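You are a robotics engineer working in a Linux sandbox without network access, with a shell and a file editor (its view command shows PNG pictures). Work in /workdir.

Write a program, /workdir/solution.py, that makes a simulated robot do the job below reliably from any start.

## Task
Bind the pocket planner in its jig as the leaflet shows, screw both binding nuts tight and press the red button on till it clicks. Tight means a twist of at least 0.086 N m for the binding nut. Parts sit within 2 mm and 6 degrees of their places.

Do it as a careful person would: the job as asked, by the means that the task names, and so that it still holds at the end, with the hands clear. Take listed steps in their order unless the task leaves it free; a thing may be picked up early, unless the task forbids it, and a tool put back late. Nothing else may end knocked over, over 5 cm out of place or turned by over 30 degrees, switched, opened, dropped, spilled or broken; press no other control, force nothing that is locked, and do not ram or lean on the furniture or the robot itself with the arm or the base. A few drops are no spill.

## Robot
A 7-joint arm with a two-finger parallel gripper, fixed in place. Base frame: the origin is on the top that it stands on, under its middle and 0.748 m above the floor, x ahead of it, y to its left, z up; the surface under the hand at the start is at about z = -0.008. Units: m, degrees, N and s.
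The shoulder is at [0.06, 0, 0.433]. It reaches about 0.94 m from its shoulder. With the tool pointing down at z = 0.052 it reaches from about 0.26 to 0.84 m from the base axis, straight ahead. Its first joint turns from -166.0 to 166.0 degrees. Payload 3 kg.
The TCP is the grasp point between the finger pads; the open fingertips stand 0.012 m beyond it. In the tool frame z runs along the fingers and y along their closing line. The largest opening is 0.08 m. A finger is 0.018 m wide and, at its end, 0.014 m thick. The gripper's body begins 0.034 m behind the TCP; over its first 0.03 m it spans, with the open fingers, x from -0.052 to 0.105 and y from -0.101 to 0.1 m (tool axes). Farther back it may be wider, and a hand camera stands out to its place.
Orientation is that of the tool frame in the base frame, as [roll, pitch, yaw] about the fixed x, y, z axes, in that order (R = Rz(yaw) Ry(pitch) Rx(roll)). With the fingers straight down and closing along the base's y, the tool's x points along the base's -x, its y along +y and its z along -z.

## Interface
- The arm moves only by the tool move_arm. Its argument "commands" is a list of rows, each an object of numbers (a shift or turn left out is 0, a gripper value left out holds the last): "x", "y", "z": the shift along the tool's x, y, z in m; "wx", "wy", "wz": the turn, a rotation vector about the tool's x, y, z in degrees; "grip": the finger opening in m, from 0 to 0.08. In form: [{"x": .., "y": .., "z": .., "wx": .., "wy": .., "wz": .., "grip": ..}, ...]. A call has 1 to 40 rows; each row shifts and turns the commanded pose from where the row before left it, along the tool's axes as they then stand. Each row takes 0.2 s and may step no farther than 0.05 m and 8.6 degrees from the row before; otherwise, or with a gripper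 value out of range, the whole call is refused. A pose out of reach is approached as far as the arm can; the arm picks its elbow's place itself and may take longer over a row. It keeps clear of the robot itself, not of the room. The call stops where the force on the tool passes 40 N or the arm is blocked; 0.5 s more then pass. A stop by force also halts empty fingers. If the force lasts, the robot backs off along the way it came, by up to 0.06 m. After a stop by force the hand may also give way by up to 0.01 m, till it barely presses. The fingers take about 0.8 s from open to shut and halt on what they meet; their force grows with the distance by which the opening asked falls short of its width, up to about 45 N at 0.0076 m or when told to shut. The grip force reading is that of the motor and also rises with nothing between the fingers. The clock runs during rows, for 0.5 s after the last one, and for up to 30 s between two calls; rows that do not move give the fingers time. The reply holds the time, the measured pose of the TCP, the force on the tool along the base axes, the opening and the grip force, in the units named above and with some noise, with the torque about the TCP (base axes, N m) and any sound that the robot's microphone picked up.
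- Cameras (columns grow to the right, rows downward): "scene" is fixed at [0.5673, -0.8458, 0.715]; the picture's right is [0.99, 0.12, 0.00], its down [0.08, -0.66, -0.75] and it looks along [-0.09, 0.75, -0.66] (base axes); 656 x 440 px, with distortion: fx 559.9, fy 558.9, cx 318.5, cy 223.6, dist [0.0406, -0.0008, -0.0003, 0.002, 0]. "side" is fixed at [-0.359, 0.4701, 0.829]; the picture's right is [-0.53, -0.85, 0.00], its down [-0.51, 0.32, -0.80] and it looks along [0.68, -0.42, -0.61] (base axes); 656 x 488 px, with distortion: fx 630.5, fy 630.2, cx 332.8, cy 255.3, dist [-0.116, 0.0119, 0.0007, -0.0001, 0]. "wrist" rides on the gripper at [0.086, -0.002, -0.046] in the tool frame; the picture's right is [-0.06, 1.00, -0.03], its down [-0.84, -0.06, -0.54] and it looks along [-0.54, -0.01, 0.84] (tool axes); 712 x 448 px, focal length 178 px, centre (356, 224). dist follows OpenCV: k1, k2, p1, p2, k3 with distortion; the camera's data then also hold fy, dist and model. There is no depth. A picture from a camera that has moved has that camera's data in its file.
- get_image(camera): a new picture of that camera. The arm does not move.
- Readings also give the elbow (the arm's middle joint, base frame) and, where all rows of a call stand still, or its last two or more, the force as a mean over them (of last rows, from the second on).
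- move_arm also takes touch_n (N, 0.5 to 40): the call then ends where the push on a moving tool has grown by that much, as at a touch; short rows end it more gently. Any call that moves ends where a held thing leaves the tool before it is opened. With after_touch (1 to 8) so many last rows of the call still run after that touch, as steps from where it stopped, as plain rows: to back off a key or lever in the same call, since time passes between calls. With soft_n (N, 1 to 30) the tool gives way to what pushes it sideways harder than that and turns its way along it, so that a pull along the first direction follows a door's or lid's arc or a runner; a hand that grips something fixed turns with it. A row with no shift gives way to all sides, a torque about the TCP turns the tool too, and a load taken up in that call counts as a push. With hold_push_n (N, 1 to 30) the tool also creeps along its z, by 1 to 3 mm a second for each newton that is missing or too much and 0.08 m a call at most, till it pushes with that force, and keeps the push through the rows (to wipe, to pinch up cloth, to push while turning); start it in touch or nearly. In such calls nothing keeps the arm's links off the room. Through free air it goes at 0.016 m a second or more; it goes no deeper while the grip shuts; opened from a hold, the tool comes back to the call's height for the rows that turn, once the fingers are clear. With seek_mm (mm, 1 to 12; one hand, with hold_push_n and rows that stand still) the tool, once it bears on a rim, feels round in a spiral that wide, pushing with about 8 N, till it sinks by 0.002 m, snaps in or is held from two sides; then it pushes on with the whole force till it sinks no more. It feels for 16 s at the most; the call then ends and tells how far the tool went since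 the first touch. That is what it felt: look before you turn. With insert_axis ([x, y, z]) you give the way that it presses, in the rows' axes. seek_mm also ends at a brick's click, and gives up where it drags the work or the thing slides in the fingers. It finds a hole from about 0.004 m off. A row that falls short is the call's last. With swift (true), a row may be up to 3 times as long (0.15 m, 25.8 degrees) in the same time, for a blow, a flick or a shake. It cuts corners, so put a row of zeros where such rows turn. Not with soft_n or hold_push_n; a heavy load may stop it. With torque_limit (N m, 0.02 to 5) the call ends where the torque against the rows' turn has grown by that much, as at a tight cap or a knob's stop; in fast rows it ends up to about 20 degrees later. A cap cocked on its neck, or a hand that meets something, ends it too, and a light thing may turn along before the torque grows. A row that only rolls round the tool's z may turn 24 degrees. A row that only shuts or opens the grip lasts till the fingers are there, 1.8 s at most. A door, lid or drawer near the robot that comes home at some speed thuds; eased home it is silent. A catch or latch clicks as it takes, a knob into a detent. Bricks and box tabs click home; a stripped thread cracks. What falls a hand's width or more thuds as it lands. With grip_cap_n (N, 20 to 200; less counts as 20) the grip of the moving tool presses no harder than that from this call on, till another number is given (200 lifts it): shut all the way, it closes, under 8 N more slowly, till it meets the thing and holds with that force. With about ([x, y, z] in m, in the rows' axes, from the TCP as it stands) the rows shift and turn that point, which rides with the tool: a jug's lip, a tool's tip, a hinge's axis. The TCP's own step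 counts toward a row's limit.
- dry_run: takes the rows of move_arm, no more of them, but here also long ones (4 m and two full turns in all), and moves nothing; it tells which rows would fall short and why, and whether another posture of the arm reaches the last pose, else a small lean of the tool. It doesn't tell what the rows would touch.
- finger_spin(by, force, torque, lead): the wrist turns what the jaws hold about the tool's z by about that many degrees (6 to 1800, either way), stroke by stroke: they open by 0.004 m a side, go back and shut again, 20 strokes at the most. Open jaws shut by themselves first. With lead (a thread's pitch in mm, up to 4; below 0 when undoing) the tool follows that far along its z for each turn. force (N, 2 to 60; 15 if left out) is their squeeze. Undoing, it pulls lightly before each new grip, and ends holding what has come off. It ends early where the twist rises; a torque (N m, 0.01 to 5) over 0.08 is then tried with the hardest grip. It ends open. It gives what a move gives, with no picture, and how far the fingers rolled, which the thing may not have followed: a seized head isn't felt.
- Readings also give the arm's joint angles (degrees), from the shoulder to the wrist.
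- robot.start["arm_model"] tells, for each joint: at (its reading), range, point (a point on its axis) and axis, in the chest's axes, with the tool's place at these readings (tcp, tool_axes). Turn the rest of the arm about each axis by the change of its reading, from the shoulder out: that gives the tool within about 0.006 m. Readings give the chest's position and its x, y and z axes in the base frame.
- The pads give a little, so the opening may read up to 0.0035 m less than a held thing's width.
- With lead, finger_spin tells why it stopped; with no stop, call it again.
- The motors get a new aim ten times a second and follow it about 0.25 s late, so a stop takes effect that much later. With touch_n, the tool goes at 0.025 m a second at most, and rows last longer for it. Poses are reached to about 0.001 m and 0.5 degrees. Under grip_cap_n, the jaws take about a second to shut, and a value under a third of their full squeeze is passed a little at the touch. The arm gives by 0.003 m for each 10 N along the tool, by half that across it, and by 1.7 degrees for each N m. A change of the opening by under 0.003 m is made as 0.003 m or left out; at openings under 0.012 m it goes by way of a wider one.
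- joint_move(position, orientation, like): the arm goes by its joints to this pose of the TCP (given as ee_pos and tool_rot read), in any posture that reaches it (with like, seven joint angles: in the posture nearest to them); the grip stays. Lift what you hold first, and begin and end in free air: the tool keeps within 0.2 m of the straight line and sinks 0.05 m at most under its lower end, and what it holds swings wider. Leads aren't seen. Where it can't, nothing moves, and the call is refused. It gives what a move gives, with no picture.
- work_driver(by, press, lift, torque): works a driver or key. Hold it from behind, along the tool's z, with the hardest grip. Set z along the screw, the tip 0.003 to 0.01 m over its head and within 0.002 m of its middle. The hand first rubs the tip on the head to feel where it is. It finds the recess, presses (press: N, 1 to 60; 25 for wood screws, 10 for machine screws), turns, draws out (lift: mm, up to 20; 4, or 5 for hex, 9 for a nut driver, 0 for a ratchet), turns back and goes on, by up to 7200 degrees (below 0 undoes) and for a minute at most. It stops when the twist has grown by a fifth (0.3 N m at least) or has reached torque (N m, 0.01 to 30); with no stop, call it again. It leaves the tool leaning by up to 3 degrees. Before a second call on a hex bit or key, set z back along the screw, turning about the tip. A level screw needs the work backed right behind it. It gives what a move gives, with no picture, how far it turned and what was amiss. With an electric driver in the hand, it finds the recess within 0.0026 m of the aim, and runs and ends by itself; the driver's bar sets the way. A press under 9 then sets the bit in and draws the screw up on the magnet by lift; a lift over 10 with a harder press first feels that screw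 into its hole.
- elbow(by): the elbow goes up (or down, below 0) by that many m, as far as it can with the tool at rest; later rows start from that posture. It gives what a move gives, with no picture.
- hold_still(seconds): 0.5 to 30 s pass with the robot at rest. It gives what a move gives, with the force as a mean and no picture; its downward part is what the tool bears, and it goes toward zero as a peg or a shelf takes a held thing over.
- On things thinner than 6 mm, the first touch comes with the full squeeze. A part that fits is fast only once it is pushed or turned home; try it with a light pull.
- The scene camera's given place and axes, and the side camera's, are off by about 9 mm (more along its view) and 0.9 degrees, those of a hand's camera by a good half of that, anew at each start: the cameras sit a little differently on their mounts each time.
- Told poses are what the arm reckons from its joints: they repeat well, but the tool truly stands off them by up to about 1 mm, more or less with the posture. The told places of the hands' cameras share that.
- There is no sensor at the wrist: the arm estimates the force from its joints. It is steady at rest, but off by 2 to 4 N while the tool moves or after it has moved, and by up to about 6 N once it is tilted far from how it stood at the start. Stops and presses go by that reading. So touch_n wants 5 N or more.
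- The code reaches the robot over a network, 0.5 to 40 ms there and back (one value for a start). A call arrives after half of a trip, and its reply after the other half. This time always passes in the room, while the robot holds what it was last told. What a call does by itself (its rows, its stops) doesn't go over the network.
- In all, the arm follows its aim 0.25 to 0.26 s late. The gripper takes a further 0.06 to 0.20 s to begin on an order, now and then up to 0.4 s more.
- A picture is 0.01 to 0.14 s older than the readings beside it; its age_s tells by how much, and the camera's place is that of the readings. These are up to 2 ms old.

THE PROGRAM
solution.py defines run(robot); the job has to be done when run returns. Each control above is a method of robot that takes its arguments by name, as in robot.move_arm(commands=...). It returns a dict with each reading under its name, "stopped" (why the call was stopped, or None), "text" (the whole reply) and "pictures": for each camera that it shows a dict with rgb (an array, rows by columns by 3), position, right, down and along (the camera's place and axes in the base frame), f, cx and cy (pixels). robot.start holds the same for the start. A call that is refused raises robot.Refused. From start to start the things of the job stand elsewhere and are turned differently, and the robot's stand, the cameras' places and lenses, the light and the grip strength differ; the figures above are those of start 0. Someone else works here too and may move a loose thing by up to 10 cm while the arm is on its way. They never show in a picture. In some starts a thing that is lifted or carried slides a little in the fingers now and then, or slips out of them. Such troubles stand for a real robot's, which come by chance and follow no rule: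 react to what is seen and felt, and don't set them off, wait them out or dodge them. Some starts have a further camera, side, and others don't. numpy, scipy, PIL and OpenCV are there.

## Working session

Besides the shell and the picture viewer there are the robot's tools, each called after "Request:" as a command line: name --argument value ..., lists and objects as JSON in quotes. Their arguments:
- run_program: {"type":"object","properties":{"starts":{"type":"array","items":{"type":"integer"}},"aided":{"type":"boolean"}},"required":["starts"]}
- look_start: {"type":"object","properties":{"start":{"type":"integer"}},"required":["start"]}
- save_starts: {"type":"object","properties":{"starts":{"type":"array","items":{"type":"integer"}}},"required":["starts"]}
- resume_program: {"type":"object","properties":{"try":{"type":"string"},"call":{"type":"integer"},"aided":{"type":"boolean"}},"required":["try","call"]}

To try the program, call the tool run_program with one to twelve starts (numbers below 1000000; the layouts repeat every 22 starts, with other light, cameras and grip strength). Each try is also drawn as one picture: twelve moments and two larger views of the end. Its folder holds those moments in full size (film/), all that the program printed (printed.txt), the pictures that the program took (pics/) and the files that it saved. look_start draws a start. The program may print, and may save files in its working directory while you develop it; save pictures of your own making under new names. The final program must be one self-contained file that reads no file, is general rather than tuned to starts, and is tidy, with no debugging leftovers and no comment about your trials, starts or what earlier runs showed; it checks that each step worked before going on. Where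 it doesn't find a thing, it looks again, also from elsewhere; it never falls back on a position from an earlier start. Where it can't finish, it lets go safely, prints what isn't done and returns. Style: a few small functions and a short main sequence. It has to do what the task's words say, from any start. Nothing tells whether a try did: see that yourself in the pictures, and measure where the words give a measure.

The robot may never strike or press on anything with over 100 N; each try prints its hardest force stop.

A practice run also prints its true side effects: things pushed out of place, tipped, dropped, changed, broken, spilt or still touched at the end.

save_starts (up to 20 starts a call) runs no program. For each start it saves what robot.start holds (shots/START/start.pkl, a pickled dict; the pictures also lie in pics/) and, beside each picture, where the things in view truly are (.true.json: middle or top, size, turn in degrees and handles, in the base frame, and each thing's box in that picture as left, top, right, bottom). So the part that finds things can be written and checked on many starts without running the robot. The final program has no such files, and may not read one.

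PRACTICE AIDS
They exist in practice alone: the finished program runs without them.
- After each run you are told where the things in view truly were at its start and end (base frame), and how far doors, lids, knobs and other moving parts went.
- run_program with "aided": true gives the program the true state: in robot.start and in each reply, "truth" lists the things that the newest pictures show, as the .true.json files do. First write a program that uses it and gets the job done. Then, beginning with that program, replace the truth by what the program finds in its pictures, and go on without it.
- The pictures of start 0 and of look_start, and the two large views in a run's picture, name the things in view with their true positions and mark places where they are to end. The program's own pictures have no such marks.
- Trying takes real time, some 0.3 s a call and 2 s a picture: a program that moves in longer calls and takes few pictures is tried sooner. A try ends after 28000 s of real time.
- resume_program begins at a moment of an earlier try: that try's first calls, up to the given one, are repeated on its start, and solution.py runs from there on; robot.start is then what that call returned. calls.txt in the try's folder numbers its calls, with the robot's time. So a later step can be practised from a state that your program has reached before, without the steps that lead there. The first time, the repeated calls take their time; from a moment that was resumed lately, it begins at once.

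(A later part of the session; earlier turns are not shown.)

```bash
cd /workdir && cat src/30_vision.py
```

```text
# ---------------------------------------------------------------- seeing

class Calibration:
    """How the hand camera truly sits, and how many metres a model's millimetre is."""

    def __init__(self):
        self.mount, self.mm = np.eye(4), 0.001


class View:
    """A picture and its camera; `blocks` are corner sets of what hides the scene in it."""

    def __init__(self, picture, calibration, blocks=()):
        self.rgb, self.focal, self.calibration = picture["rgb"], picture["f"], calibration
        self.centre = np.array([picture["cx"], picture["cy"]]) - 0.5
        self.told = shift(*picture["position"])
        axes = np.c_[picture["right"], picture["down"], picture["along"]]
        self.told[:3, :3] = Rotation.from_matrix(axes).as_matrix()
        self.light = cv2.GaussianBlur((self.rgb.astype(np.float32) / 255) ** 2.2, (0, 0), 0.6)
        self.hidden = np.pad(np.zeros_like(self.rgb[3:-3, 3:-3, 0]), 3, constant_values=1)
        for corners in blocks:
            self.paint(self.hidden, corners, 5)

    @property
    def pose(self):
        return self.told @ self.calibration.mount

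    def pixels(self, points):
        local = apply(inv(self.pose), points)
        return local[..., :2] / np.maximum(local[..., 2:], 0.005) * self.focal + self.centre

    def rays(self, pixels):
        return unit(at_height((pixels - self.centre) / self.focal, 1)) @ self.pose[:3, :3].T

    def paint(self, mask, points, rim):
        hull = cv2.convexHull(np.round(self.pixels(points)).astype(np.int32))
        cv2.fillConvexPoly(mask, hull, 1)
        cv2.polylines(mask, [hull], True, 1, rim)


def sample(image, pixels, how=cv2.INTER_CUBIC):
    grid = pixels.astype(np.float32).reshape(len(pixels), -1, 2)
    values = cv2.remap(image, grid, None, how, borderMode=cv2.BORDER_REPLICATE)
    return values.reshape(pixels.shape[:-1] + image.shape[2:])


def prism_edges(view, prism, frame):
    """Rows of point, direction and doubt (pixels) along the edges that face the camera."""
    eye = apply(inv(frame), place(view.pose))
    corners, height = prism.outline, prism.top - prism.bottom
    sides = np.roll(corners, -1, 0) - corners
    faces = ((eye[:2] - corners) * sides[:, ::-1]) @ [1, -1] > 0
    counts = np.maximum(norm(sides, axis=1) // 2.5, 1).astype(int)
    side = np.repeat(np.arange(len(sides)), counts)
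    spots = corners[side] + sides[side] * np.concatenate([(np.arange(n) + 0.5) / n for n in counts])[:, None]
    top, bottom = at_height(spots, prism.top), at_height(spots, prism.bottom)
    along = at_height(unit(sides[side]), 0)
    wall = abs(unit(np.cross(top - eye, along))[:, 2]) * height * view.focal / norm(top - eye, axis=1)
    wall *= faces[side]
    if not prism.solid:
        exits = spots + (eye[:2] - spots) * height / eye[2] - corners.mean(0)
        wall *= norm(exits, axis=1) < norm(spots - corners.mean(0), axis=1)
    wide, sharp = wall > 3, np.zeros(len(wall))
    rows = [np.c_[top, along, sharp][wide | (wall == 0) & (faces[side] | (eye[2] > prism.top))], np.c_[bottom, along, sharp][wide],
            np.c_[(top + bottom) / 2, along, wall / 2][~wide & (wall > 0)]]
    for i in np.nonzero(faces != np.roll(faces, 1))[0] if wall.max() > 6 and prism.solid else ():
        rows += [[[*corners[i], z, 0, 0, 1, 0]] for z in np.arange(prism.bottom + 2, prism.top - 1, 2)]
    return np.vstack(rows)


def model_edges(view, model, pose):
    """The unhidden edge points of a model: places, directions, doubts and prism numbers."""
    if (inv(pose) @ view.pose)[2, 3] < 0:
        pose = pose @ turn(x=180)
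        model = [prism._replace(bottom=-prism.top, top=-prism.bottom) for prism in reversed(model)]
    frame = pose @ np.diag([view.calibration.mm] * 3 + [1])
    hidden, rows = view.hidden.copy(), []
    for number, prism in reversed(list(enumerate(model))):
        edges = prism_edges(view, prism, frame)
        if len(edges):
            edges = edges[sample(hidden, view.pixels(apply(frame, edges[:, :3])), cv2.INTER_NEAREST) == 0]
        rows.append(at_height(edges, number))
        if prism.solid:
            view.paint(hidden, apply(frame, prism_corners(prism)), 3)
    rows = np.vstack(rows)
    return apply(frame, rows[:, :3]), rows[:, 3:6] @ pose[:3, :3].T, rows[:, 6], rows[:, 7]


def prism_corners(prism):
    return np.vstack([at_height(prism.outline, z) for z in (prism.bottom, prism.top)])


def find_edges(view, points, directions, reach):
    """Seek each edge across its direction: unit normals, offsets (NaN for none) and contrasts."""
    pixels = view.pixels(points)
    along = unit(view.pixels(points + 1e-4 * directions) - pixels)
    across, steps = along[:, ::-1] * [-1, 1], np.arange(-reach - 1, reach + 1.1, 0.5)
    line = pixels[:, None] + across[:, None] * steps[:, None]
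    before, middle, after = (sample(view.light, line + k * along[:, None]) for k in (-1, 0, 1))
    profile = np.maximum(before + middle + after, 0) / 3
    slope = profile[:, 2:] - profile[:, :-2]
    rise, level = norm(slope, axis=2), profile[:, 2:-2].mean(2) + 0.004
    left, peak, right = rise[:, :-2], rise[:, 1:-1], rise[:, 2:]
    strength = peak / level ** 0.55
    good = (peak >= left) & (peak > right) & (strength > 0.03) & (peak > norm(after - before, axis=2)[:, 2:-2])
    merit = good * np.sqrt(strength) * np.exp(-0.5 * (steps[2:-2] / reach) ** 2)
    best = np.arange(len(points)), merit.argmax(1)
    offsets = steps[2:-2] + 0.25 * (left - right) / np.minimum(left - 2 * peak + right, -1e-9)
    contrast = np.tanh(2 * slope[:, 1:-1].mean(2) / level)
    return across, np.where(good[best], offsets[best], np.nan), contrast[best]


def edge_equations(view, model, pose, reach):
    """Rows of: slopes by pose (6), camera mount (6), scale and glare; offset, doubt, prism."""
    points, directions, doubts, numbers = model_edges(view, model, pose)
    if not len(points):
        return np.zeros((0, 17))
    across, offsets, contrast = find_edges(view, points, directions, reach)
    local, arms = apply(inv(view.pose), points), points - place(pose)
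    pull = np.c_[across, -(across * local[:, :2]).sum(1) / local[:, 2]] * view.focal / local[:, 2:]
    world = pull @ view.pose[:3, :3].T
    return np.c_[world, np.radians(np.cross(arms, world)), -pull, np.radians(np.cross(pull, local)),
                 (arms * world).sum(1), -contrast, offsets + 0.1 * contrast, doubts, numbers]


Fit = namedtuple("Fit", "pose body detail whole")


def fit(views, model, pose, rise=0.01, tilt=0.0, reach=6, calibrate=False):
    """Fit a model to the views. `rise` and `tilt` say how unsure its height and level are.

    The result tells which share of the edges was found: of its body, of its details and of the whole.
    """
    calibration = views[0].calibration
    freedom = np.r_[0.02, 0.02, rise, tilt, tilt, 20, np.repeat([0.005, 1, 0.05], [3, 3, 1]) * calibrate, 0.1]
    total = np.zeros(14)
    for span in np.round(2 * np.geomspace(reach, 1.5, 6)) / 2:
        rows = np.vstack([edge_equations(view, model, pose, span) for view in views])
        found = rows[np.isfinite(rows[:, 14])]
        slopes, offsets, step = found[:, :14] * freedom, found[:, 14], np.zeros(14)
        for spread in np.geomspace(span, span / 5, 5):
            weighted = slopes.T / (spread ** 2 + found[:, 15] ** 2 + (offsets - slopes @ step) ** 2) / 4
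            step = np.linalg.solve(weighted @ slopes + np.eye(14), weighted @ offsets - total)
        total[:13] += step[:13]
        step = step * freedom
        pose = shift(*place(pose) + step[:3]) @ turn(*step[3:6]) @ shift(*-place(pose)) @ pose
        calibration.mount = calibration.mount @ shift(*step[6:9]) @ turn(*step[9:12])
        calibration.mm *= 1 + step[12]
    hits = abs(rows[:, 14] - rows[:, 13] * step[13]) < 0.65 + rows[:, 15] + 0.0002 * norm(rows[:, :3], axis=1)
    body = rows[:, 16] == 0
    return Fit(pose, *(hits[some].sum() / max(some.sum(), 20) for some in (body, ~body, body | ~body)))


def edge_field(view, plane, steps):
    """The edges on a grid in a plane, as complex numbers with doubled angles."""
    points = apply(plane, np.stack([*np.meshgrid(steps, steps), np.zeros((len(steps),) * 2)], -1))
    pixels = view.pixels(points)
    shade = cv2.GaussianBlur(np.log(sample(view.light, pixels, cv2.INTER_LINEAR) + 0.01), (0, 0), 1)
    slope = cv2.Sobel(shade, -1, 1, 0) + 1j * cv2.Sobel(shade, -1, 0, 1)
    slope = (slope - 0.6 * slope.mean(2, keepdims=True)) ** 2
    return slope.sum(2) / (abs(slope).sum(2) + 0.05) * (sample(view.hidden, pixels, cv2.INTER_NEAREST) == 0)


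def search(view, model, plane, radius, count):
    """The poses on a plane, within `radius` of its origin, at which the model's outline matches best."""
    mm, body = view.calibration.mm, model[0]
    size = norm(body.outline, axis=1).max()
    half = int(np.clip(size / 1.6, 10, 50))
    pitch = size * mm / half
    steps = np.arange(-radius - size * mm, radius + size * mm, pitch)
    field = edge_field(view, plane @ shift(z=body.top * mm), steps)
    field = np.dstack([field.real, field.imag]).astype(np.float32)
    outline = body.outline @ [1, 1j] * mm / pitch
    sides = np.roll(outline, -1) - outline
    spots = outline + sides * np.linspace(0.05, 0.95, 24)[:, None]
    yaws, scores = np.arange(0, 180 if len(outline) == 4 else 1, 3), []
    for spin in np.exp(1j * np.radians(yaws)):
        kernel, cells = np.zeros((2 * half + 1,) * 2, complex), np.round(spots * spin) + half * (1 + 1j)
        np.add.at(kernel, (cells.imag.astype(int), cells.real.astype(int)), -(sides * spin / abs(sides)) ** 2)
        kernel = np.dstack([kernel.real, kernel.imag]).astype(np.float32) / spots.size
        scores.append(cv2.matchTemplate(field, kernel, cv2.TM_CCORR))
    best, which = np.max(scores, 0), np.argmax(scores, 0)
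    peaks = np.argwhere((best == cv2.dilate(best, np.ones((7, 7)))) & (best > 0.25))
    peaks = sorted(map(tuple, peaks), key=lambda peak: -best[peak])[:count]
    return [plane @ shift(steps[j + half], steps[i + half]) @ turn(z=yaws[which[i, j]]) for i, j in peaks]


def quality(found):
    return found.body + found.detail


def both_ways(poses):
    return [pose @ turn(z=flip) for pose in poses for flip in (0, 180)]


def tints_at(view, points):
    """The tint at each point, NaN where it is hidden."""
    pixels = view.pixels(points)
    shade = np.log(sample(view.light, pixels, cv2.INTER_LINEAR) + 0.01)
    tints = np.stack([shade[..., 0] - shade[..., 1], shade[..., 2] - shade[..., 1], shade.max(-1) / 4], -1)
    return np.where(sample(view.hidden, pixels, cv2.INTER_NEAREST)[..., None], np.nan, tints)


def sheet_tint(view, pose):
    """The tint of a sheet's face, and how patchy the face is."""
    face = at_height(list(product(range(-12, 21, 4), range(-42, 43, 6))), 2) * view.calibration.mm
    tints = tints_at(view, apply(pose, face))
    tints = tints[np.isfinite(tints[:, 0])]
    if len(tints) < len(face) / 2:
        return np.zeros(3), np.inf
    tint = np.median(tints, 0)
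    return tint, np.percentile(norm((tints - tint)[:, :2], axis=1), 70) / (1 + norm(tint[:2]))


def see_sheets(views, plane, radius):
    """Fits and tints of the sheets in some distant views, each sheet once."""
    seen, kept = [], []
    for view in views:
        for guess in search(view, PAGE, plane, radius, 24):
            found = max((fit([view], DIVIDER, pose, tilt=4, reach=3) for pose in both_ways([guess])), key=quality)
            seen.append((found, *sheet_tint(view, found.pose)))
    for found, tint, patchy in sorted(seen, key=lambda entry: -quality(entry[0]) - entry[0].body):
        if found.body > 0.7 and patchy < 0.2 and all(apart(found.pose, f.pose) > 0.03 for f, _ in kept):
            kept.append((found, tint))
    return kept


def distinctness(views, model, pose):
    """How well colour alone tells the model's silhouette from what is round it, from 0 to 1."""
    scores = []
    for view in views:
        mask = np.zeros_like(view.hidden)
        for prism in model:
            view.paint(mask, apply(pose, prism_corners(prism) * view.calibration.mm), 1)
        near = np.nonzero(cv2.dilate(mask, np.ones((7, 7))) > view.hidden)
        if not 30 < mask[near].sum() < len(near[0]) - 30:
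            return 0
        shade = np.log(view.light[near] + 0.003)
        shade -= shade.mean(0)
        scores.append((shade @ np.linalg.lstsq(shade, mask[near], rcond=None)[0]).std() / mask[near].std())
    return np.mean(scores)


def on_rim(views, model, middle):
    """The pose near `middle` in which a round model, lying on its rim, stands out best."""
    def pose(x):
        return shift(*middle + 0.003 * x[:3]) @ turn(z=30 * x[3]) @ turn(x=90) @ shift(z=-0.006)

    starts = [np.eye(5, 4) + [0, 0, 0, yaw] for yaw in range(0, 12, 2)]
    ends = [minimize(lambda x: -distinctness(views, model, pose(x)), start[0], method="Nelder-Mead",
                     options={"initial_simplex": start, "maxfev": 80}) for start in starts]
    return pose(min(ends, key=lambda end: end.fun).x)


def see_fittings(views, planes, radius):
    """Colours and poses of the nuts and buttons in two views, be they upright, upside down or on their rims."""
    seen, tried, kept = [], [], []
    for view, plane in product(views, planes):
        for guess, flip in product(search(view, [rod((0, 0), 8.2, 0, 3)], plane, radius, 5), (0, 1)):
            red = tints_at(view, apply(guess, [(0.005, 0, 0.003), (-0.005, 0, 0.003)]))[:, 0].mean() > 1.2
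            part = BUTTON if red else NUT
            found = fit(views, part.model, guess @ turn(x=180 * flip) @ shift(z=-0.007), reach=4)
            seen.append((found.whole + 0.08 * flip, distinctness(views, part.model, found.pose), part, found.pose))
    for edges, distinct, part, pose in sorted(seen, key=lambda entry: -entry[0] - 2 * entry[1]):
        if distinct > 0.6 and all(apart(pose, other) > 0.014 for other in tried):
            tried.append(pose)
            lying = on_rim(views, part.model, apply(pose, (0, 0, 0.006))) if edges < 0.7 else pose
            say('    fitting', part.colour, place(pose) * 1e3, slant(pose), edges, distinct, distinctness(views, part.model, lying), bearing(lying[:3, 2]))
            if distinctness(views, part.model, lying) > max(distinct + 0.03, 0.8):
                kept.append((part.colour, lying))
            elif edges + distinct > 1.4:
                kept.append((part.colour, pose))
    return kept


def edge_bearing(views, spot):
    """The direction across the main edges round a spot, such as those of a tray's wall."""
    return np.angle(sum(edge_field(view, shift(*spot), np.arange(-0.05, 0.05, 0.001)).sum() for view in views), True) / 2


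def stereo_points(first, second):
    """Where the features that two views share are."""
    sift = cv2.SIFT_create(contrastThreshold=0.02)
    (spots, looks), (twins, twin_looks) = (sift.detectAndCompute(v.rgb, 1 - v.hidden) for v in (first, second))
    pairs = [a for a, b in cv2.BFMatcher().knnMatch(looks, twin_looks, k=2) if a.distance < 0.8 * b.distance]
    rays = first.rays(np.array([spots[pair.queryIdx].pt for pair in pairs]))
    others = second.rays(np.array([twins[pair.trainIdx].pt for pair in pairs]))
    base, normals = place(second.pose) - place(first.pose), np.cross(rays, others)
    depths = (np.cross(base, others) * normals).sum(1) / (normals ** 2).sum(1)
    return (place(first.pose) + rays * depths[:, None])[(abs(unit(normals) @ base) < 0.003) & (depths > 0.1)]


def leaning_plane(points, desk):
    """The leaning plane that holds the most points: origin on the desk, y up it, z out of its face."""
    a, b, c = points[np.random.default_rng(0).integers(len(points), size=(3, 1000))]
    normals = unit(np.cross(b - a, c - a))
    near = (abs(((points[:, None] - a) * normals).sum(2)) < 0.004) & (abs(abs(normals[:, 2]) - 0.5) < 0.3)
    face = points[near[:, near.sum(0).argmax()]]
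    if len(face) < 20:
        return None
    normal = np.linalg.svd(face - face.mean(0))[2][2]
    normal *= np.sign(normal[2])
    pose = shift(*face.mean(0)) @ turn(z=bearing(normal) + 90) @ turn(x=np.degrees(np.arccos(normal[2])))
    return pose @ shift(y=(desk - pose[2, 3]) / pose[2, 1])


def read_dividers(views, leaflet):
    """The colours that steps 4, 6, 8, 10 and 12 add after the cover of step 2, or None if they can't be read."""
    steps = np.array([(0, 0.248), (0.142, 0.248), (-0.142, 0.159), (0, 0.159), (0.142, 0.159), (-0.142, 0.248)])
    patches = (steps[:, None] + list(product((-0.005, 0, 0.005), repeat=2))).reshape(-1, 2)
    paper = apply(leaflet, at_height(list(product(np.arange(-0.1, 0.1, 0.01), np.arange(0.1, 0.28, 0.01))), 0))
    whites = [np.nanmedian(tints_at(view, paper), 0) for view in views]
    inks, readings = np.exp(1j * np.radians(list(INKS.values()))), {}
    for size, y in product(np.arange(0.8, 1.21, 0.025), np.arange(-0.012, 0.013, 0.004)):
        points = apply(leaflet, [at_height(patches * size + (x, y), 0) for x in np.arange(-0.2, 0.25, 0.004)])
        hues = np.nan_to_num([tints_at(view, points) - white for view, white in zip(views, whites)]) @ [1, 1j, 0]
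        costs = abs((hues / np.maximum(abs(hues), 0.8)).reshape(len(views), -1, 6, 9, 1) - inks).mean(3)
        for cost in costs.min(0):
            order = tuple(linear_sum_assignment(cost[:5, :5])[1])
            readings[order] = min(readings.get(order, 1), cost[range(6), [*order, 5]].mean())
    order = min(readings, key=readings.get)
    best, second = sorted([*readings.values(), 1])[:2]
    say('read', round(best, 2), round(second, 2), np.array(order))
    return [DIVIDERS[index] for index in order] if best < min(0.4, second - 0.1) else None
```

```bash
cd /workdir && cat src/40_arm.py src/50_place.py
```

```text
# ---------------------------------------------------------------- moving

SHOULDER = np.array([0.06, 0, 0.433])
DOWN = turn(x=180)
FINGERTIP = 0.012
PALM = np.array(list(product((-0.025, 0.02), (-0.1, 0, 0.1), (-0.034, -0.064))))
BODY = np.vstack([PALM, list(product((-0.052, 0.105), (-0.025, 0.025), (-0.034, -0.064)))])


def hand_at(position, yaw, lean=0.0):
    """The tool pointing down with its camera toward `yaw`; a positive lean raises the camera."""
    return shift(*position) @ turn(z=yaw) @ DOWN @ turn(y=lean)


def azimuth(pose):
    return bearing(place(pose) - SHOULDER)


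def distance(pose):
    return apart(pose, shift(*SHOULDER))


def polar(angle, radius, z):
    return np.array([SHOULDER[0] + radius * np.cos(np.radians(angle)), radius * np.sin(np.radians(angle)), z])


def within(pose, near, far):
    """The pose moved toward or away from the robot until its distance is in this range."""
    spot = polar(azimuth(pose), np.clip(distance(pose), near, far), pose[2, 3])
    return shift(*spot - place(pose)) @ pose


def handy(hand):
    """Whether the arm is neither overstretched at this pose, nor so folded up that its wrist flips over."""
    x, y, z = apply(inv(hand), SHOULDER)
    out, down = np.hypot(x, y) - 0.088, -z - 0.207
    return 0.238 < np.hypot(out, down) < 0.718 and out > 0.76 * down


def strain(hand):
    """By how many centimetres the wrist is nearer to the robot or farther from it than is comfortable."""
    return max(round(100 * abs(distance(hand @ shift(z=-0.2)) - 0.52)) - 22, 0)


def fingers(opening):
    """The corners of both fingers in the tool's frame."""
    section = [(0, FINGERTIP), (0.014, FINGERTIP), (0, -0.04), (0.028, -0.04)]
    return np.array([[(x, side * (opening / 2 + y), z) for x in (-0.009, 0.009) for y, z in section]
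                     for side in (1, -1)])


def hits(hand, opening, points):
    """Whether the fingers, the palm or the camera would touch one of the points."""
    x, y, z = apply(inv(hand), points).T
    beside = abs(y) - opening / 2
    finger = (abs(x) < 0.01) & (z < FINGERTIP) & (beside > 0) & (beside < 0.019 - 0.27 * z)
    body = (abs(x) < 0.028) & (abs(y) < 0.104) | (abs(x - 0.027) < 0.082) & (abs(y) < 0.03)
    return (finger | body & (z < -0.028)).any()


class Arm:
    """The robot's controls, worked by poses in the base frame."""

    def __init__(self, robot):
        self.robot, self.reply, self.calibration = robot, robot.start, Calibration()
        self.aim, self.clicks = self.pose, 0

    @property
    def pose(self):
        angles = Rotation.from_euler("xyz", self.reply["tool_rot"], degrees=True)
        return shift(*self.reply["ee_pos"]) @ turn(*angles.as_rotvec(degrees=True))

    def path(self, goals, step=0.04, twist=8):
        """Poses along straight lines through the goals, turning the way that the wrist has room."""
        path, wrist = [self.aim], self.reply["joint angles"][6]
        for goal in goals:
            start = path[-1]
            spin = (heading(goal) - heading(start) + 180) % 360 - 180
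            wrist += azimuth(goal) - azimuth(start)
            if not -225 < wrist - spin < 135:
                spin += 360 * np.sign(wrist - spin)
            wrist -= spin
            way, rest = place(goal) - place(start), rotvec(inv(turn(z=spin) @ start) @ goal)
            count = int(max(norm(way) / step, (abs(spin) + norm(rest)) / twist) + 0.999)
            path += [shift(*t * way) @ spun(start, t * spin) @ turn(*t * rest) for t in np.arange(1, count + 1) / count]
        return path

    def rows(self, goals, step, twist):
        path = self.path(goals, step, twist)
        steps = [inv(a) @ b for a, b in zip(path, path[1:])]
        return [dict(zip(("x", "y", "z", "wx", "wy", "wz"), map(float, [*place(s), *rotvec(s)]))) for s in steps]

    def send(self, rows, **options):
        self.reply = self.robot.move_arm(commands=rows, **options)
        self.clicks += any(sound in str(self.reply.get("heard")) for sound in ("click", "snap"))
        if self.reply["stopped"]:
            self.aim = self.pose
            if "left the tool" in self.reply["stopped"]:
                raise Trouble("it slipped out of the fingers")
        return not self.reply["stopped"]

    def try_move(self, *goals, step=0.04, rest=0, **options):
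        """Go through the goals; false if something stopped the tool on its way."""
        rows = self.rows(goals, step, 8) + [{"x": 0}] * rest
        if not all(self.send(rows[first:first + 40], **options) for first in range(0, len(rows), 40)):
            return False
        self.aim = goals[-1]
        return True

    def move(self, *goals, **options):
        """Go through the goals in free air and come to rest."""
        arrived = self.try_move(*goals, rest=2, **options)
        miss = inv(self.aim) @ self.pose
        if not arrived or norm(place(miss)) > 0.006 or norm(rotvec(miss)) > 4:
            self.aim = self.pose
            raise Trouble(self.reply["stopped"] or "the arm fell short")

    def pose_joints(self, goal, posture):
        """Go to the goal by the joints; false if there is no way."""
        angles = Rotation.from_matrix(goal[:3, :3]).as_euler("xyz", degrees=True).tolist()
        try:
            self.reply = self.robot.joint_move(position=place(goal).tolist(), orientation=angles, like=posture.tolist())
        except self.robot.Refused:
            say('Refused swing', self.reply["joint angles"])
            return False
        self.aim = self.pose if self.reply["stopped"] else goal
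        if self.reply["stopped"]:
            raise Trouble(self.reply["stopped"])
        return True

    def swing(self, goal):
        """Go to the goal with the elbow up and the hand turned as far as the wrist allows, by stages if need be."""
        wrist = (azimuth(goal) - heading(goal) + 405) % 360 - 225
        posture = np.array([azimuth(goal), 20, 0, 130, 0, 40, np.clip(wrist, -195, 105)])
        for _ in range(3):
            if self.pose_joints(spun(goal, wrist - posture[6]), posture):
                return
            self.pose_joints(self.aim, np.r_[azimuth(self.aim), posture[1:]] / 2 + np.array(self.reply["joint angles"]) / 2)
            say('staged', self.reply["joint angles"])
        self.move(goal)

    def feel(self, goal, force=5):
        """Creep toward the goal; false if the tool met something first."""
        return self.try_move(goal, step=0.0012, rest=1, touch_n=force)

    def reaches(self, *goals):
        return "fall short" not in self.robot.dry_run(commands=self.rows(goals, 0.2, 30))["text"]

    def settle(self, goal):
        """Come down onto the goal from just above it until friction in the joints leaves little error."""
        lead = np.zeros(3)
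        for _ in range(5):
            aim = shift(*lead[:2]) @ spun(goal, lead[2])
            self.move(raised(aim, 0.008), aim)
            error = np.r_[(place(self.pose) - place(goal))[:2], rotvec(self.pose @ inv(goal))[2]]
            say('      settle', error * [1e3, 1e3, 1])
            if norm(error[:2]) < 0.00035 and abs(error[2]) < 0.3:
                return
            lead -= 0.6 * error

    def stir(self, centre, radius=0.0024):
        """Circle round `centre` in a shrinking spiral."""
        radii = np.linspace(radius, radius / 4, 18)
        self.try_move(centre, *[shift(r * np.cos(k), r * np.sin(k)) @ centre for k, r in enumerate(radii)], centre)

    def grip(self, opening, force=20):
        self.send([{"grip": float(np.clip(opening, 0, 0.08))}], grip_cap_n=force)
        return self.reply["opening"]

    def spin(self, angle, torque):
        """Screw a nut on by this angle at the most; true if it resisted with the torque."""
        self.reply = self.robot.finger_spin(by=angle, force=15, torque=torque, lead=0.8)
        self.aim = self.pose
        say('    spin', self.reply.get("fingers rolled"), self.reply["opening"], self.reply["joint angles"], self.reply["text"][-60:].replace("\n", " "))
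        return "torque asked for" in str(self.reply["stopped"])

    def holds(self):
        """Whether the fingers squeeze something, once everything has come to rest."""
        self.reply = self.robot.hold_still(seconds=1.5)
        return self.reply["opening"] > 0.004 and self.reply["gripper_force"] > 8

    def look(self):
        """A picture from the hand camera."""
        blocks = [apply(self.pose, block) for block in (*fingers(self.reply["opening"]), PALM[::2])]
        return View(self.robot.get_image(camera="wrist")["pictures"]["wrist"], self.calibration, blocks)


# ---------------------------------------------------------------- the workplace

OVERVIEW_HEIGHT, SWING_HEIGHT, WALL_TOP = 0.42, 0.18, 0.038


def backed(hand, rise):
    """The hand drawn up, and outward too if it is by the robot's stand."""
    return raised(within(hand, min(distance(hand) + 0.8 * rise, 0.35), 1), rise)


def aloft(pose):
    """The nearest place at which the hand can turn freely."""
    return raised(within(pose, 0.38, 1), max(SWING_HEIGHT - pose[2, 3], 0))


class Workplace:
    """Where the jig, the leaflet and the loose sheets are, and safe ways between them."""

    def __init__(self, arm):
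        self.arm, self.jig, self.leaflet = arm, None, None
        self.tints, self.loose = dict(TINTS), []
        self.seat, self.stack = np.eye(4), 0

    @property
    def mm(self):
        return self.arm.calibration.mm

    @property
    def desk(self):
        return self.jig[2, 3] - 28 * self.mm

    def stack_pose(self, height, spot=(0, 0)):
        return self.jig @ self.seat @ shift(*np.r_[spot, height] * self.mm)

    def height_of(self, pose):
        return (pose[2, 3] - self.jig[2, 3]) / self.mm

    def from_above(self, target, back, swing=0.0):
        """A picture from high up, `back` metres nearer to the robot than the target."""
        angle, radius = azimuth(target) + swing, max(distance(target), 0.47) - back
        self.visit(hand_at(polar(angle, radius, OVERVIEW_HEIGHT), angle + 180, 10))
        return self.arm.look()

    def overview(self, swing=0.0):
        return [self.from_above(self.jig, back, swing) for back in (0, 0.12, 0.2)]

    def find_work(self):
        """The middle of the sheets that the cameras show at the start."""
        views = [View(picture, Calibration()) for picture in self.arm.robot.start["pictures"].values()]
        sheets = [found for found, _ in see_sheets(views, shift(0.35, 0, 0.01), 0.7) if found.body > 0.85]
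        say('work', len(sheets))
        return shift(*np.median([place(found.pose) for found in sheets], 0)) if sheets else self.arm.pose

    def find_jig(self, work):
        for back, swing in (0.1, 0), (0.2, 0), (0.1, 12), (0.1, -12):
            view = self.from_above(work, back, swing)
            guesses = search(view, JIG, level_at(work, 0.02), 0.4, 8)
            found = max((fit([view], JIG, guess, rise=0.03, reach=3) for guess in guesses), key=quality, default=None)
            if found and found.body > 0.8 and found.detail > 0.5:
                return found.pose
        raise Trouble("the jig is not to be seen")

    def see_jig(self, view, rise=0.0):
        """Bring the jig's pose up to date from a view; false if the view doesn't show it."""
        def fitted(guess):
            clear = view.hidden.copy()
            if self.stack:
                view.paint(view.hidden, apply(guess, prism_corners(slab(29, 59, 0, self.stack)) * self.mm), 3)
            found, view.hidden = fit([view], JIG, guess, rise=rise, reach=8), clear
            return found

        found = fitted(self.jig)
        if found.body < 0.85:
            guesses = search(view, JIG, self.jig, 0.13, 6)
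            found = max([found, *map(fitted, guesses)], key=quality)
        say('    jig', err(found.pose, self.jig)[[0, 1, 2, 5]], found.body, found.detail)
        if found.body < 0.65:
            return False
        self.jig = max(both_ways([found.pose]), key=lambda pose: pose[:3, 0] @ self.jig[:3, 0])
        return True

    def touch(self, spot, yaw, rubs=0):
        """Press lightly on a spot with the shut fingers, rubbing it if asked; gives its height."""
        arm, below = self.arm, hand_at(spot - [0, 0, 0.02], yaw)
        arm.grip(0)
        arm.move(raised(below, 0.09), raised(below, 0.06))
        arm.feel(below)
        for _ in range(rubs):
            arm.stir(raised(below, arm.pose[2, 3] - below[2, 3] - 0.001), 0.006)
            arm.try_move(raised(arm.aim, 0.004))
            arm.feel(below)
        height = arm.pose[2, 3] - FINGERTIP
        arm.move(raised(arm.aim, 0.06))
        return height

    def calibrate(self):
        """Measure the camera's mount and the parts' scale on the jig; false if the views disagree."""
        arm, yaw = self.arm, azimuth(self.jig) + 180
        self.visit(hand_at(place(self.jig) + [0, 0, 0.22], yaw, 20))
        views = [arm.look()]
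        if not self.see_jig(views[0], rise=0.03):
            return False
        eye = place(views[0].pose)
        scale = (eye[2] - self.touch(place(self.jig), yaw)) / (eye[2] - self.jig[2, 3])
        arm.grip(0.08)
        self.jig[:3, 3] = eye + (place(self.jig) - eye) * scale
        arm.calibration.mm *= scale
        for height, spin in (0.13, 0), (0.06, 0), (0.1, -60), (0.1, 40), (0.1, 130):
            arm.move(hand_at(place(self.jig) + [0, 0, height], yaw + spin))
            views.append(arm.look())
            for reach in 16, 5:
                self.jig = levelled(fit(views, JIG, self.jig, rise=0, tilt=0.1, reach=reach, calibrate=True).pose)
        checks = [fit([view], JIG, self.jig, rise=0, reach=3) for view in views]
        say('cal', self.mm * 1e3, place(self.jig) * 1e3, place(arm.calibration.mount) * 1e3, rotvec(arm.calibration.mount), np.array([(c.body, apart(c.pose, self.jig) * 1e3) for c in checks]).T.ravel())
        return all(check.body > 0.65 and apart(check.pose, self.jig) < 0.0015 for check in checks)

    def survey(self):
        """Find the jig and the leaflet; gives the order of the dividers that the leaflet shows."""
        work = self.find_work()
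        for _ in range(4):
            self.arm.calibration = Calibration()
            self.jig = work = self.find_jig(work)
            if self.calibrate():
                break
        else:
            raise Trouble("the jig could not be measured")
        views = []
        for swing in 0, 10, -10, 5:
            views += self.overview(swing)
            points = np.vstack([stereo_points(*pair) for pair in zip(views[-3:], views[-2:])])
            points = points[(points[:, 2] > self.desk + 0.05) & (norm(points - place(self.jig), axis=1) < 0.5)]
            self.leaflet = leaning_plane(points, self.desk) if len(points) else None
            say('leaflet', len(points), self.leaflet is not None and (heading(self.leaflet), 90 - slant(self.leaflet), apply(inv(levelled(self.leaflet)), place(self.jig))))
            order = self.leaflet is not None and read_dividers(views, self.leaflet)
            if order and self.take_stock(views):
                self.jig = max(both_ways([self.jig]), key=lambda pose: pose[:3, 0] @ self.leaflet[:3, 0])
                return order
        raise Trouble("the leaflet and the sheets could not be made out")

    def sheets_in(self, views):
        seen = see_sheets(views, level_at(self.jig, self.desk + 0.016), 0.5)
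        return [(found, tint) for found, tint in seen if (inv(self.leaflet) @ found.pose)[2, 3] > 0]

    def take_stock(self, views):
        """Tell the twelve sheets apart and learn how their colours look here; false if some are missing."""
        seen = self.sheets_in(views)
        colours = ["cover"] * 2 + ["page"] * 5 + DIVIDERS
        if len(seen) < len(colours):
            return False
        costs = np.array([[norm(tint - TINTS[colour]) ** 2 - quality(found) - found.body for found, tint in seen]
                          for colour in colours])
        chosen = [(colour, *seen[index]) for colour, index in zip(colours, linear_sum_assignment(costs)[1])]
        say('stock', len(seen), [(c, int(f.body * 100), int(f.detail * 100), round(float(norm(t - TINTS[c])), 2)) for c, f, t in chosen], [(int(f.body * 100), int(f.detail * 100)) for f, t in seen if not any(f is c[1] for c in chosen)])
        if any(found.detail < 0.35 for _, found, _ in chosen[2:]):
            return False
        self.loose = sorted(((colour, found.pose) for colour, found, _ in chosen),
                            key=lambda entry: apart(entry[1], self.jig) + (distance(entry[1]) < 0.3))
        self.tints = {colour: np.mean([tint for c, _, tint in chosen if c == colour], 0) for colour in TINTS}
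        return True

    def colours_of(self, tint):
        """The colours that a tint may stand for."""
        gaps = {colour: norm(known - tint) for colour, known in self.tints.items()}
        return [colour for colour in gaps if gaps[colour] <= 1.2 * min(gaps.values())]

    def clear(self, hand):
        """Whether the hand's body keeps off the leaflet."""
        corners = apply(inv(self.leaflet) @ hand, BODY)
        return not ((corners[:, 2] < 0.008) & (abs(corners[:, 0]) < 0.27)).any()

    def route(self, start, goal):
        """The way to carry a part: up, across at the least safe height, and down."""
        ends = [raised(pose, 0.012 * (pose[2, 3] < self.desk + 0.08)) for pose in (start, goal)]
        for height in self.desk + np.array([0.095, 0.13, 0.17, 0.22]):
            way = [backed(pose, max(height - pose[2, 3], 0)) for pose in ends]
            way[1:1] = [within(pose, 0.37, 0.72) for pose in way]
            if all(self.clear(pose) for pose in self.arm.path(way) if pose[2, 3] > height - 0.001):
                break
        return [ends[0], *way, ends[1], goal]

    def carry(self, goal):
        self.arm.move(*self.route(self.arm.aim, goal))

    def approach(self, goal):
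        return [aloft(self.arm.aim), aloft(goal), backed(goal, max(0.1 - goal[2, 3], 0)), goal]

    def headroom(self, hand):
        return apply(hand, BODY)[:, 2].min() - self.desk

    def can_pick(self, hand):
        return self.headroom(hand) > 0.024 and self.clear(hand) and handy(hand) and self.arm.reaches(*self.approach(hand))

    def can_carry(self, hand, goal):
        return self.clear(goal) and handy(goal) and self.arm.reaches(*self.approach(hand), *self.route(hand, goal))

    def visit(self, goal):
        """Take the empty hand to the goal, over everything on the desk."""
        start, (up, over, *down) = self.arm.aim, self.approach(goal)
        nearby = start[2, 3] > 0.075 and apart(start, goal) < 0.1 and norm(rotvec(inv(start) @ goal)) < 30
        if not nearby or abs(self.arm.reply["joint angles"][4]) > 60:
            self.arm.try_move(backed(start, max(0.1 - start[2, 3], 0)), up, rest=1)
            self.arm.swing(over)
        self.arm.move(*down, step=0.04 if goal[2, 3] > 0.1 else 0.02)

    def view_of(self, target, yaw=None, height=0.1):
        """A picture from close above the target, with the camera toward `yaw` or else toward the robot."""
        lean = np.interp(distance(target), (0.25, 0.35, 0.7, 0.8), (25, 12, 12, -10)) if yaw is None else 12
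        hand = hand_at(place(target), azimuth(target) + 180 if yaw is None else yaw) @ shift(-0.045)
        hand = raised(within(hand, 0.32 if yaw is None else 0.38, 0.72), height) @ turn(y=lean)
        while not self.clear(hand):
            hand = shift(*0.01 * self.leaflet[:3, 2]) @ hand
        self.visit(hand)
        return self.arm.look()
```

```bash
cd /workdir && cat src/60_sheets.py
```

```text
# ---------------------------------------------------------------- stacking the sheets

Grasp = namedtuple("Grasp", "side offset lean roll")
MARGIN, BITE = 0.008, 0.0035


def grasps(stances, rolls):
    """Ways to pinch a sheet across its width, the plainest first. A stance is an offset and a lean toward one end."""
    found = {Grasp(side, end * offset, -end * lean * side // 90, sign * roll)
             for side, (offset, lean), roll, end, sign in product((-90, 90), stances, rolls, (1, -1), (1, -1))}
    return sorted(found, key=lambda g: (g.side / 180 + abs(np.array(g[1:])) @ [0.09, 0.14, 0.5], g))


NEAT_STANCES = [(0, 0), (12, 0), (23, 0), (23, 10), (23, 20)]
NEAT_GRASPS = grasps(NEAT_STANCES, (0, 4, 8, 12))
ROUGH_GRASPS = grasps(NEAT_STANCES + [(42, 0), (42, 10), (42, 20), (42, 35)], (0, 4, 8, 13))
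DITHER = np.array([(0, 0), (0, 0), (1, 0), (-0.5, 0.9), (-0.5, -0.9), (0, 0), (-1, 0), (0.5, 0.9), (0.5, -0.9),
                   (1.5, 0.9), (-1.5, 0.9), (0, -1.7), (0, 1.7), (1.5, -0.9), (-1.5, -0.9)]) * 0.0007


class Handler:
    """What the handling of all parts has in common."""

    def __init__(self, work):
        self.work, self.arm, self.origin, self.blocked = work, work.arm, None, []

    def pinch(self, part, hand, width):
        """Go down to the pose by feel and shut the fingers on a part of this width; false if they are blocked."""
        self.arm.move(hand @ shift(z=-0.012), step=0.01)
        self.arm.feel(hand)
        if self.arm.pose[2, 3] - hand[2, 3] > 0.0028:
            say('    blocked', (self.arm.pose[2, 3] - hand[2, 3]) * 1e3)
            self.blocked.append(hand)
            self.arm.try_move(hand @ shift(z=-0.03))
            return False
        self.origin = self.arm.aim
        if abs(self.arm.grip(0) / self.work.mm / width - 1) > 0.2:
            self.blocked.append(hand)
            self.arm.grip(width * self.work.mm)
            raise Trouble(f"the fingers missed the {part.name}")
        self.blocked.clear()
        return True

    def look_down(self, part, held):
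        """Measure the held part and the jig, going higher if the jig isn't where it was."""
        for rise in 0.05, 0.12, None:
            view = self.arm.look()
            held = self.see_held(view, part, held)
            if self.work.see_jig(view):
                return held
            if rise:
                self.work.carry(hand_at(place(self.arm.aim) + [0, 0, rise], heading(self.arm.aim), 150 * rise))
        raise Trouble("the jig is not to be seen")

    def put_down(self, hand):
        if apart(self.arm.aim, hand) > 0.003:
            self.work.carry(raised(hand, 0.012))
        self.arm.feel(hand)
        self.release()

    def release(self):
        self.arm.grip(self.arm.reply["opening"] + MARGIN)
        self.arm.try_move(raised(self.arm.aim, 0.045), step=0.02)

    def let_go(self):
        """Lay what is still held back where it came from, or else on what is below it."""
        for back in True, False:
            with suppress(Trouble):
                if self.arm.holds():
                    self.put_down(self.origin if back and self.origin is not None else raised(self.arm.aim, -0.2))
        self.arm.grip(max(self.arm.reply["opening"], 0.025))

    def persist(self, part, attempt, done):
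        """Repeat an attempt until it is found done; a lost part is sought first where the hand last had it."""
        for _ in range(6):
            try:
                say('==', part.name)
                self.origin = None
                attempt()
            except Trouble as trouble:
                say('TROUBLE', trouble)
                print(f"{part.name}: {trouble}")
                self.let_go()
            last = level_at(self.arm.pose, self.work.desk + 0.03)
            if done():
                return
            if self.origin is not None:
                self.work.loose.insert(0, (part.colour, last))
        raise Trouble(f"the {part.name} is not in its place")


class Stacker(Handler):
    """Fetches the sheets and lays them in the jig."""

    def __init__(self, work):
        super().__init__(work)
        self.spare, self.tops, self.opening = [], {0: np.inf}, 56 * work.mm + MARGIN

    def recognise(self, view, sheet, expected):
        """The pose of a sheet of this kind near where it is expected, be it level or leaning on something."""
        work, fits = self.work, []
        others = [pose for colour, pose in work.loose if pose is not expected and colour != "cover" and self.on_riser(pose)]
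        planes = [levelled(expected)] + [level_at(expected, work.desk + z) for z in np.arange(5) * 0.015]
        planes += [level_at(expected, work.desk + 0.04) @ turn(z=heading(work.jig) + yaw) @ turn(y=42) @ shift(z=z)
                   for z, yaw in product((0, 0.02, -0.02, 0.04, -0.04), range(0, 360, 45))]
        for number, plane in enumerate(planes):
            guesses = search(view, PAGE, plane, 0.12, 5 if number < 6 else 1) + [expected] * (number == 0)
            for guess, tilt in product(both_ways(guesses), ((0, 0), (16, 0), (-16, 0), (0, 16), (0, -16))):
                found = fit([view], sheet.model, guess @ turn(*tilt), tilt=15, reach=8)
                if (found.body > 0.7 and found.detail > 0.45 and all(apart(found.pose, o) > 0.01 for o in others)
                        and sheet.colour in work.colours_of(sheet_tint(view, found.pose)[0])):
                    fits.append((quality(found) - 4 * apart(found.pose, expected), found.pose))
            if any(score > 1.55 - 0.04 * min(number, 6) for score, _ in fits):
                break
        say('    recognise', number, sorted({(int(s * 20) * 5, int(apart(p, expected) * 200) * 5, int(slant(p) / 5) * 5) for s, p in fits})[::-1][:3])
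        return max(fits, key=lambda entry: entry[0])[1] if fits else None

    def find(self, sheet):
        """Look for a sheet where its kind was last seen, and over the whole desk if it isn't there."""
        work = self.work
        self.arm.grip(0.08)
        for swing in 0, 10, None:
            for expected in [pose for colour, pose in work.loose if colour == sheet.colour]:
                for yaw in None, azimuth(expected) + 60:
                    pose = self.recognise(work.view_of(expected, yaw), sheet, expected)
                    if pose is not None:
                        taken = min(work.loose, key=lambda entry: (entry[0] != sheet.colour, apart(entry[1], pose)))
                        work.loose = [entry for entry in work.loose if entry is not taken]
                        return pose
            if swing is not None:
                seen = work.sheets_in(work.overview(swing))
                work.loose = [(colour, found.pose) for found, tint in seen for colour in work.colours_of(tint)]
        raise Trouble(f"the {sheet.name} is not to be seen")

    def hand_for(self, sheet, pose, grasp):
        """The tool's pose for a grasp, with the shallower finger reaching BITE below the sheet's face."""
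        mm = self.work.mm
        hand = (pose @ shift(0, grasp.offset * mm, sheet.model[0].top * mm) @ turn(z=grasp.side) @ DOWN
                @ turn(y=grasp.lean) @ turn(x=grasp.roll) @ shift(z=-FINGERTIP))
        return raised(hand, abs(pose[:3, 2] @ hand[:3, :2]) @ [0.006, -28 * mm] - BITE)

    def bumps(self, hand, obstacles):
        tips = apply(hand, fingers(self.opening).reshape(-1, 3))
        return any(inside(prism, apply(inv(pose), tips) / self.work.mm) for pose, prism in obstacles)

    def bites(self, sheet, pose, grasp, hand):
        """Whether what the sheet lies on lets the fingers down far enough."""
        floor = apply(pose, prism_corners(sheet.model[0]) * self.work.mm)[:, 2].min() - 0.008 * self.on_riser(pose)
        bite = BITE + apply(hand, fingers(self.opening))[..., 2].min() - floor
        corners = np.vstack([prism_corners(prism) for prism in sheet.model]) * self.work.mm
        return bite > (0.0022 if grasp.roll else 0.0012) and apply(inv(hand) @ pose, corners)[:, 2].min() > -0.036

    def on_riser(self, pose):
        return slant(pose) < 2 and abs(pose[2, 3] - self.work.desk - 0.017) < 0.004

    def plan(self, sheet, pose, choices, goals):
        """The first grasp with which the arm can take the sheet to one of the goals, roomy ones first."""
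        work = self.work
        fixed = [(work.jig @ shift(z=-BITE), prism) for prism in JIG + [slab(27, 49, 0, work.stack)]]
        loose = [(other, PAGE[0]) for _, other in work.loose if self.on_riser(other)]
        hands = [(grasp, self.hand_for(sheet, pose, grasp)) for grasp in choices]
        hands = [(grasp, hand) for grasp, hand in hands if self.bites(sheet, pose, grasp, hand)
                 and not self.bumps(hand, fixed) and all(apart(hand, other) > 0.03 for other in self.blocked)]
        for grasp, hand in sorted(hands, key=lambda way: (self.bumps(way[1], loose), work.headroom(way[1]) < WALL_TOP)):
            for goal in goals if goals and work.can_pick(hand) else ():
                if work.headroom(goal @ inv(pose) @ hand) > 0.024 and work.can_carry(hand, goal @ inv(pose) @ hand):
                    say('  plan', grasp, 'r', distance(pose), 'tilt', np.degrees(pose[2, :2]), 'z', (pose[2, 3] - self.work.desk) / self.work.mm)
                    return grasp, goal
        return None

    def pick(self, sheet, pose, grasp):
        """Pinch the sheet after a last look at it; gives its pose in the tool's frame, or None if blocked."""
        hand = self.hand_for(sheet, pose, grasp)
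        self.work.visit(hand @ shift(*place(inv(hand) @ backed(hand, 0.045)) * [1, 0, 1]))
        self.arm.grip(self.opening)
        found = fit([self.arm.look()], sheet.model, pose, rise=0.002, tilt=2)
        say('    hover', err(found.pose, pose), found.body, found.detail)
        if found.body < 0.6:
            self.blocked.append(hand)
        elif self.pinch(sheet, self.hand_for(sheet, found.pose, grasp), 58):
            return inv(self.arm.pose) @ found.pose
        return None

    def ways_out(self, sheet, pose):
        """Pulls that may free a sheet: off what it leans on, to where it can be pinched, or toward more room."""
        work, leaning = self.work, slant(pose) > 13
        things = [work.jig @ shift(x, y) for x, y in product((-0.04, 0.04), (-0.13, -0.05, 0.05))]
        things += [other for _, other in work.loose]

        def merit(way):
            spot = shift(*0.03 * way) @ pose
            room = min(distance(spot) - 0.24, 0.8 - distance(spot), (inv(work.leaflet) @ spot)[2, 3],
                       *(apart(spot, thing) for thing in things))
            return room - 0.012 * abs(way @ pose[:3, 0]) + 0.1 * leaning * way @ pose[:3, 2]

        ways = sorted((turn(z=heading(pose) + angle)[:3, 0] for angle in range(0, 360, 90)), key=merit, reverse=True)
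        for length, way in product(() if leaning else (0.008, 0.03, 0.06), ways[:3]):
            if self.plan(sheet, shift(*length * way) @ pose, ROUGH_GRASPS, both_ways(self.spare) + [work.stack_pose(0)]):
                yield (min(length, 0.032) + 0.003) * way
        yield from [0.033 * way for way in ways[:3]] * 4

    def drag(self, sheet, pose, pull):
        """Draw a sheet that can't be pinched along with the shut fingertips."""
        work, arm, steep = self.work, self.arm, slant(pose) > 28
        spots = apply(pose, at_height(list(product((0, -20, 20), (0, -20, 20, -40, 40))), sheet.model[0].top) * work.mm)
        spots = [spot for spot in spots if all(apart(shift(*spot), work.stack_pose(0, post)) > 0.021 for post in POSTS)]
        spots.sort(key=lambda spot: norm(spot - place(pose)) - 3 * spot[2] * steep)
        for spot in spots:
            hands = [hand_at(spot, heading(pose) + yaw, lean) @ shift(0.009 * np.sign(lean), 0, -FINGERTIP)
                     for lean, yaw in product((0, -10, 15, -20, 30), range(-90, 270, 30))]
            for hand in sorted(hands, key=strain):
                if work.can_pick(raised(hand, -0.006)) and work.can_pick(shift(*pull) @ raised(hand, -0.006)):
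                    say('  drag', apply(inv(pose), spot) * 1e3, pull @ pose[:3, :2] * 1e3, 180 - slant(hand), heading(hand) - heading(pose), 'tilt', np.degrees(pose[2, :2]), 'z', (pose[2, 3] - self.work.desk) / self.work.mm)
                    work.visit(backed(hand, 0.04))
                    arm.grip(0)
                    arm.move(raised(hand, 0.008 + 0.02 * steep), step=0.01)
                    arm.feel(raised(hand, -0.04), 10 if steep else 5)
                    arm.try_move(shift(*pull) @ arm.aim, step=0.002, hold_push_n=4)
                    arm.aim = arm.pose
                    arm.try_move(raised(arm.aim, 0.015), backed(arm.aim, 0.05))
                    return self.blocked.clear()
        raise Trouble(f"the {sheet.name} is out of reach")

    def see_held(self, view, sheet, held):
        """Measure anew how the sheet sits in the fingers, and blot it out of the view."""
        hand = self.arm.pose
        found = fit([view], sheet.model, hand @ held, tilt=5)
        for slide, dip in product((0, 0.008, -0.008), (0, 12, -12, 24, -24)) if found.body < 0.8 else ():
            other = fit([view], sheet.model, hand @ shift(slide) @ turn(y=dip) @ held, tilt=15, reach=12)
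            if other.body > max(found.body + 0.1, 0.75) and abs(other.pose[:3, 0] @ hand[:3, 1]) > 0.96:
                found = other
        say('    held', err(inv(hand) @ found.pose, held), found.body, found.detail)
        if found.body < 0.4:
            raise Trouble(f"the {sheet.name} is not seen in the fingers")
        for prism in slab(28, 59, 0, sheet.model[0].top), *sheet.model:
            view.paint(view.hidden, apply(found.pose, prism_corners(prism) * self.work.mm), 5)
        return inv(hand) @ found.pose

    def fetch(self, sheet):
        """Get the sheet into a neat grasp; if it lies awkwardly, by way of a free riser or after dragging it."""
        work, dragged = self.work, []
        neat_grasps = [grasp for grasp in NEAT_GRASPS if abs(grasp.roll) < 5 or work.stack < 10]
        for _ in range(12):
            pose = self.find(sheet)
            neat = self.plan(sheet, pose, neat_grasps, [work.stack_pose(work.stack)])
            plan = neat or self.plan(sheet, pose, ROUGH_GRASPS, both_ways(self.spare))
            if not plan:
                tries = sum(apart(pose, earlier) < 0.004 for earlier in dragged)
                self.drag(sheet, pose, next(islice(self.ways_out(sheet, pose), tries, None)))
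                dragged.append(pose)
            elif (held := self.pick(sheet, pose, plan[0])) is not None:
                if neat:
                    free = self.spare + [levelled(pose)] * int(self.on_riser(pose))
                    self.spare = sorted(free, key=lambda riser: abs(distance(riser) - 0.5))[:3]
                    return held
                self.arm.move(raised(self.arm.aim, 0.012), backed(self.arm.aim, 0.035))
                self.put_down(plan[1] @ inv(self.see_held(self.arm.look(), sheet, held)))
                pose = plan[1]
            work.loose.insert(0, (sheet.colour, pose))
        raise Trouble(f"the {sheet.name} can't be taken")

    def line_up(self, sheet, held, height, dither):
        """Hold the sheet level and exactly over its place; gives how it sits in the fingers."""
        for _ in range(4):
            self.arm.settle(shift(*dither) @ self.work.stack_pose(height) @ inv(held))
            held = self.look_down(sheet, held)
            miss = inv(shift(*dither) @ self.work.stack_pose(height)) @ self.arm.pose @ held
            say('    lined', err(miss, np.eye(4)))
            if norm(place(miss)[:2]) < 0.0005 and norm(rotvec(miss)) < 1:
                break
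        return held

    def lower(self, held):
        """Lower the sheet to the stack, easing it past the guides and the posts' shoulders; false if it is blocked."""
        work, arm = self.work, self.arm
        tips = apply(arm.pose, fingers(arm.reply["opening"])[:, ::4].reshape(-1, 3))[:, 2].min()
        bottom = min((arm.pose @ held)[2, 3], tips if work.stack else tips + 0.007)
        goal = raised(arm.aim, work.stack_pose(work.stack + 0.3)[2, 3] - bottom)
        for _ in range(5):
            arm.feel(goal)
            left, height = arm.pose[2, 3] - goal[2, 3], work.height_of(arm.pose @ held)
            say('    lower left', left * 1e3, 'height', height)
            if left < (0.0023 if work.stack else 0.0008) and height < POST_SHOULDER - 1.1:
                return True
            if height > POST_TOP - 4:
                return False
            arm.stir(raised(goal, max(left - 0.001, 0)))
        return left < 0.0023

    def lay(self, sheet, held):
        """Carry the sheet to the jig and lower it between the guides or onto the posts."""
        entry = POST_TOP if self.work.stack else GUIDE_TOP
        self.work.carry(self.work.stack_pose(60) @ inv(held))
        held = self.look_down(sheet, held)
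        self.work.carry(self.work.stack_pose(60) @ inv(held))
        for dither in DITHER:
            held = self.line_up(sheet, held, entry + 4, dither)
            above = self.arm.aim
            if self.lower(held):
                held = self.see_held(self.arm.look(), sheet, held)
                miss = inv(self.work.stack_pose(self.work.stack)) @ self.arm.pose @ held
                say('    down', err(miss, np.eye(4)))
                if slant(miss) < (3 if self.work.stack else 1.7):
                    return self.release()
            self.arm.move(raised(self.arm.aim, above[2, 3] - self.arm.aim[2, 3]), step=0.005)
        raise Trouble(f"the {sheet.name} does not go into its place")

    def check(self, sheet):
        """Whether the sheet lies flat in its place; notes where the posts stand in the jig."""
        work, top = self.work, self.work.stack + sheet.model[0].top
        view = work.view_of(work.jig, heading(work.jig) - 90)
        work.see_jig(view)
        found = fit([view], sheet.model, work.stack_pose(work.stack), tilt=5, reach=4)
        miss = inv(work.stack_pose(work.stack)) @ found.pose
        standing = fit([view], posts(top), work.stack_pose(0), rise=0, reach=2)
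        say('    check', err(miss, np.eye(4)), found.body, found.detail, np.sort([norm(t - sheet_tint(view, found.pose)[0]) for t in work.tints.values()])[:2], 'posts', err(standing.pose, work.jig)[[0, 1, 5]], standing.body, standing.detail)
        tint = self.tops[top] = sheet_tint(view, found.pose)[0]
        say('    change', norm(tint - self.tops[work.stack]))
        if found.body < 0.78 or norm(place(miss)[:2]) > 0.004 or abs(heading(miss)) > 3:
            return False
        if sheet.colour not in work.colours_of(tint) or norm(tint - self.tops[work.stack]) < 0.25:
            return False
        if top < 24 and standing.detail > 0.45 and apart(standing.pose, work.jig) < 0.0013:
            change, trust = inv(work.stack_pose(0)) @ standing.pose, 0.4 if work.stack else 1
            work.seat = work.seat @ shift(*trust * place(change)) @ turn(z=trust * heading(change))
        if miss[2, 3] < 0.002 and slant(miss) < 2:
            return True
        spot = work.stack_pose(top) @ shift(-0.012)
        felt = work.touch(place(spot), heading(self.arm.aim), 1) - spot[2, 3]
        say('    tamp', felt * 1e3)
        return felt < 0.0015

    def add(self, sheet):
        self.persist(sheet, lambda: self.lay(sheet, self.fetch(sheet)), lambda: self.check(sheet))
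        self.work.stack += sheet.model[0].top
```

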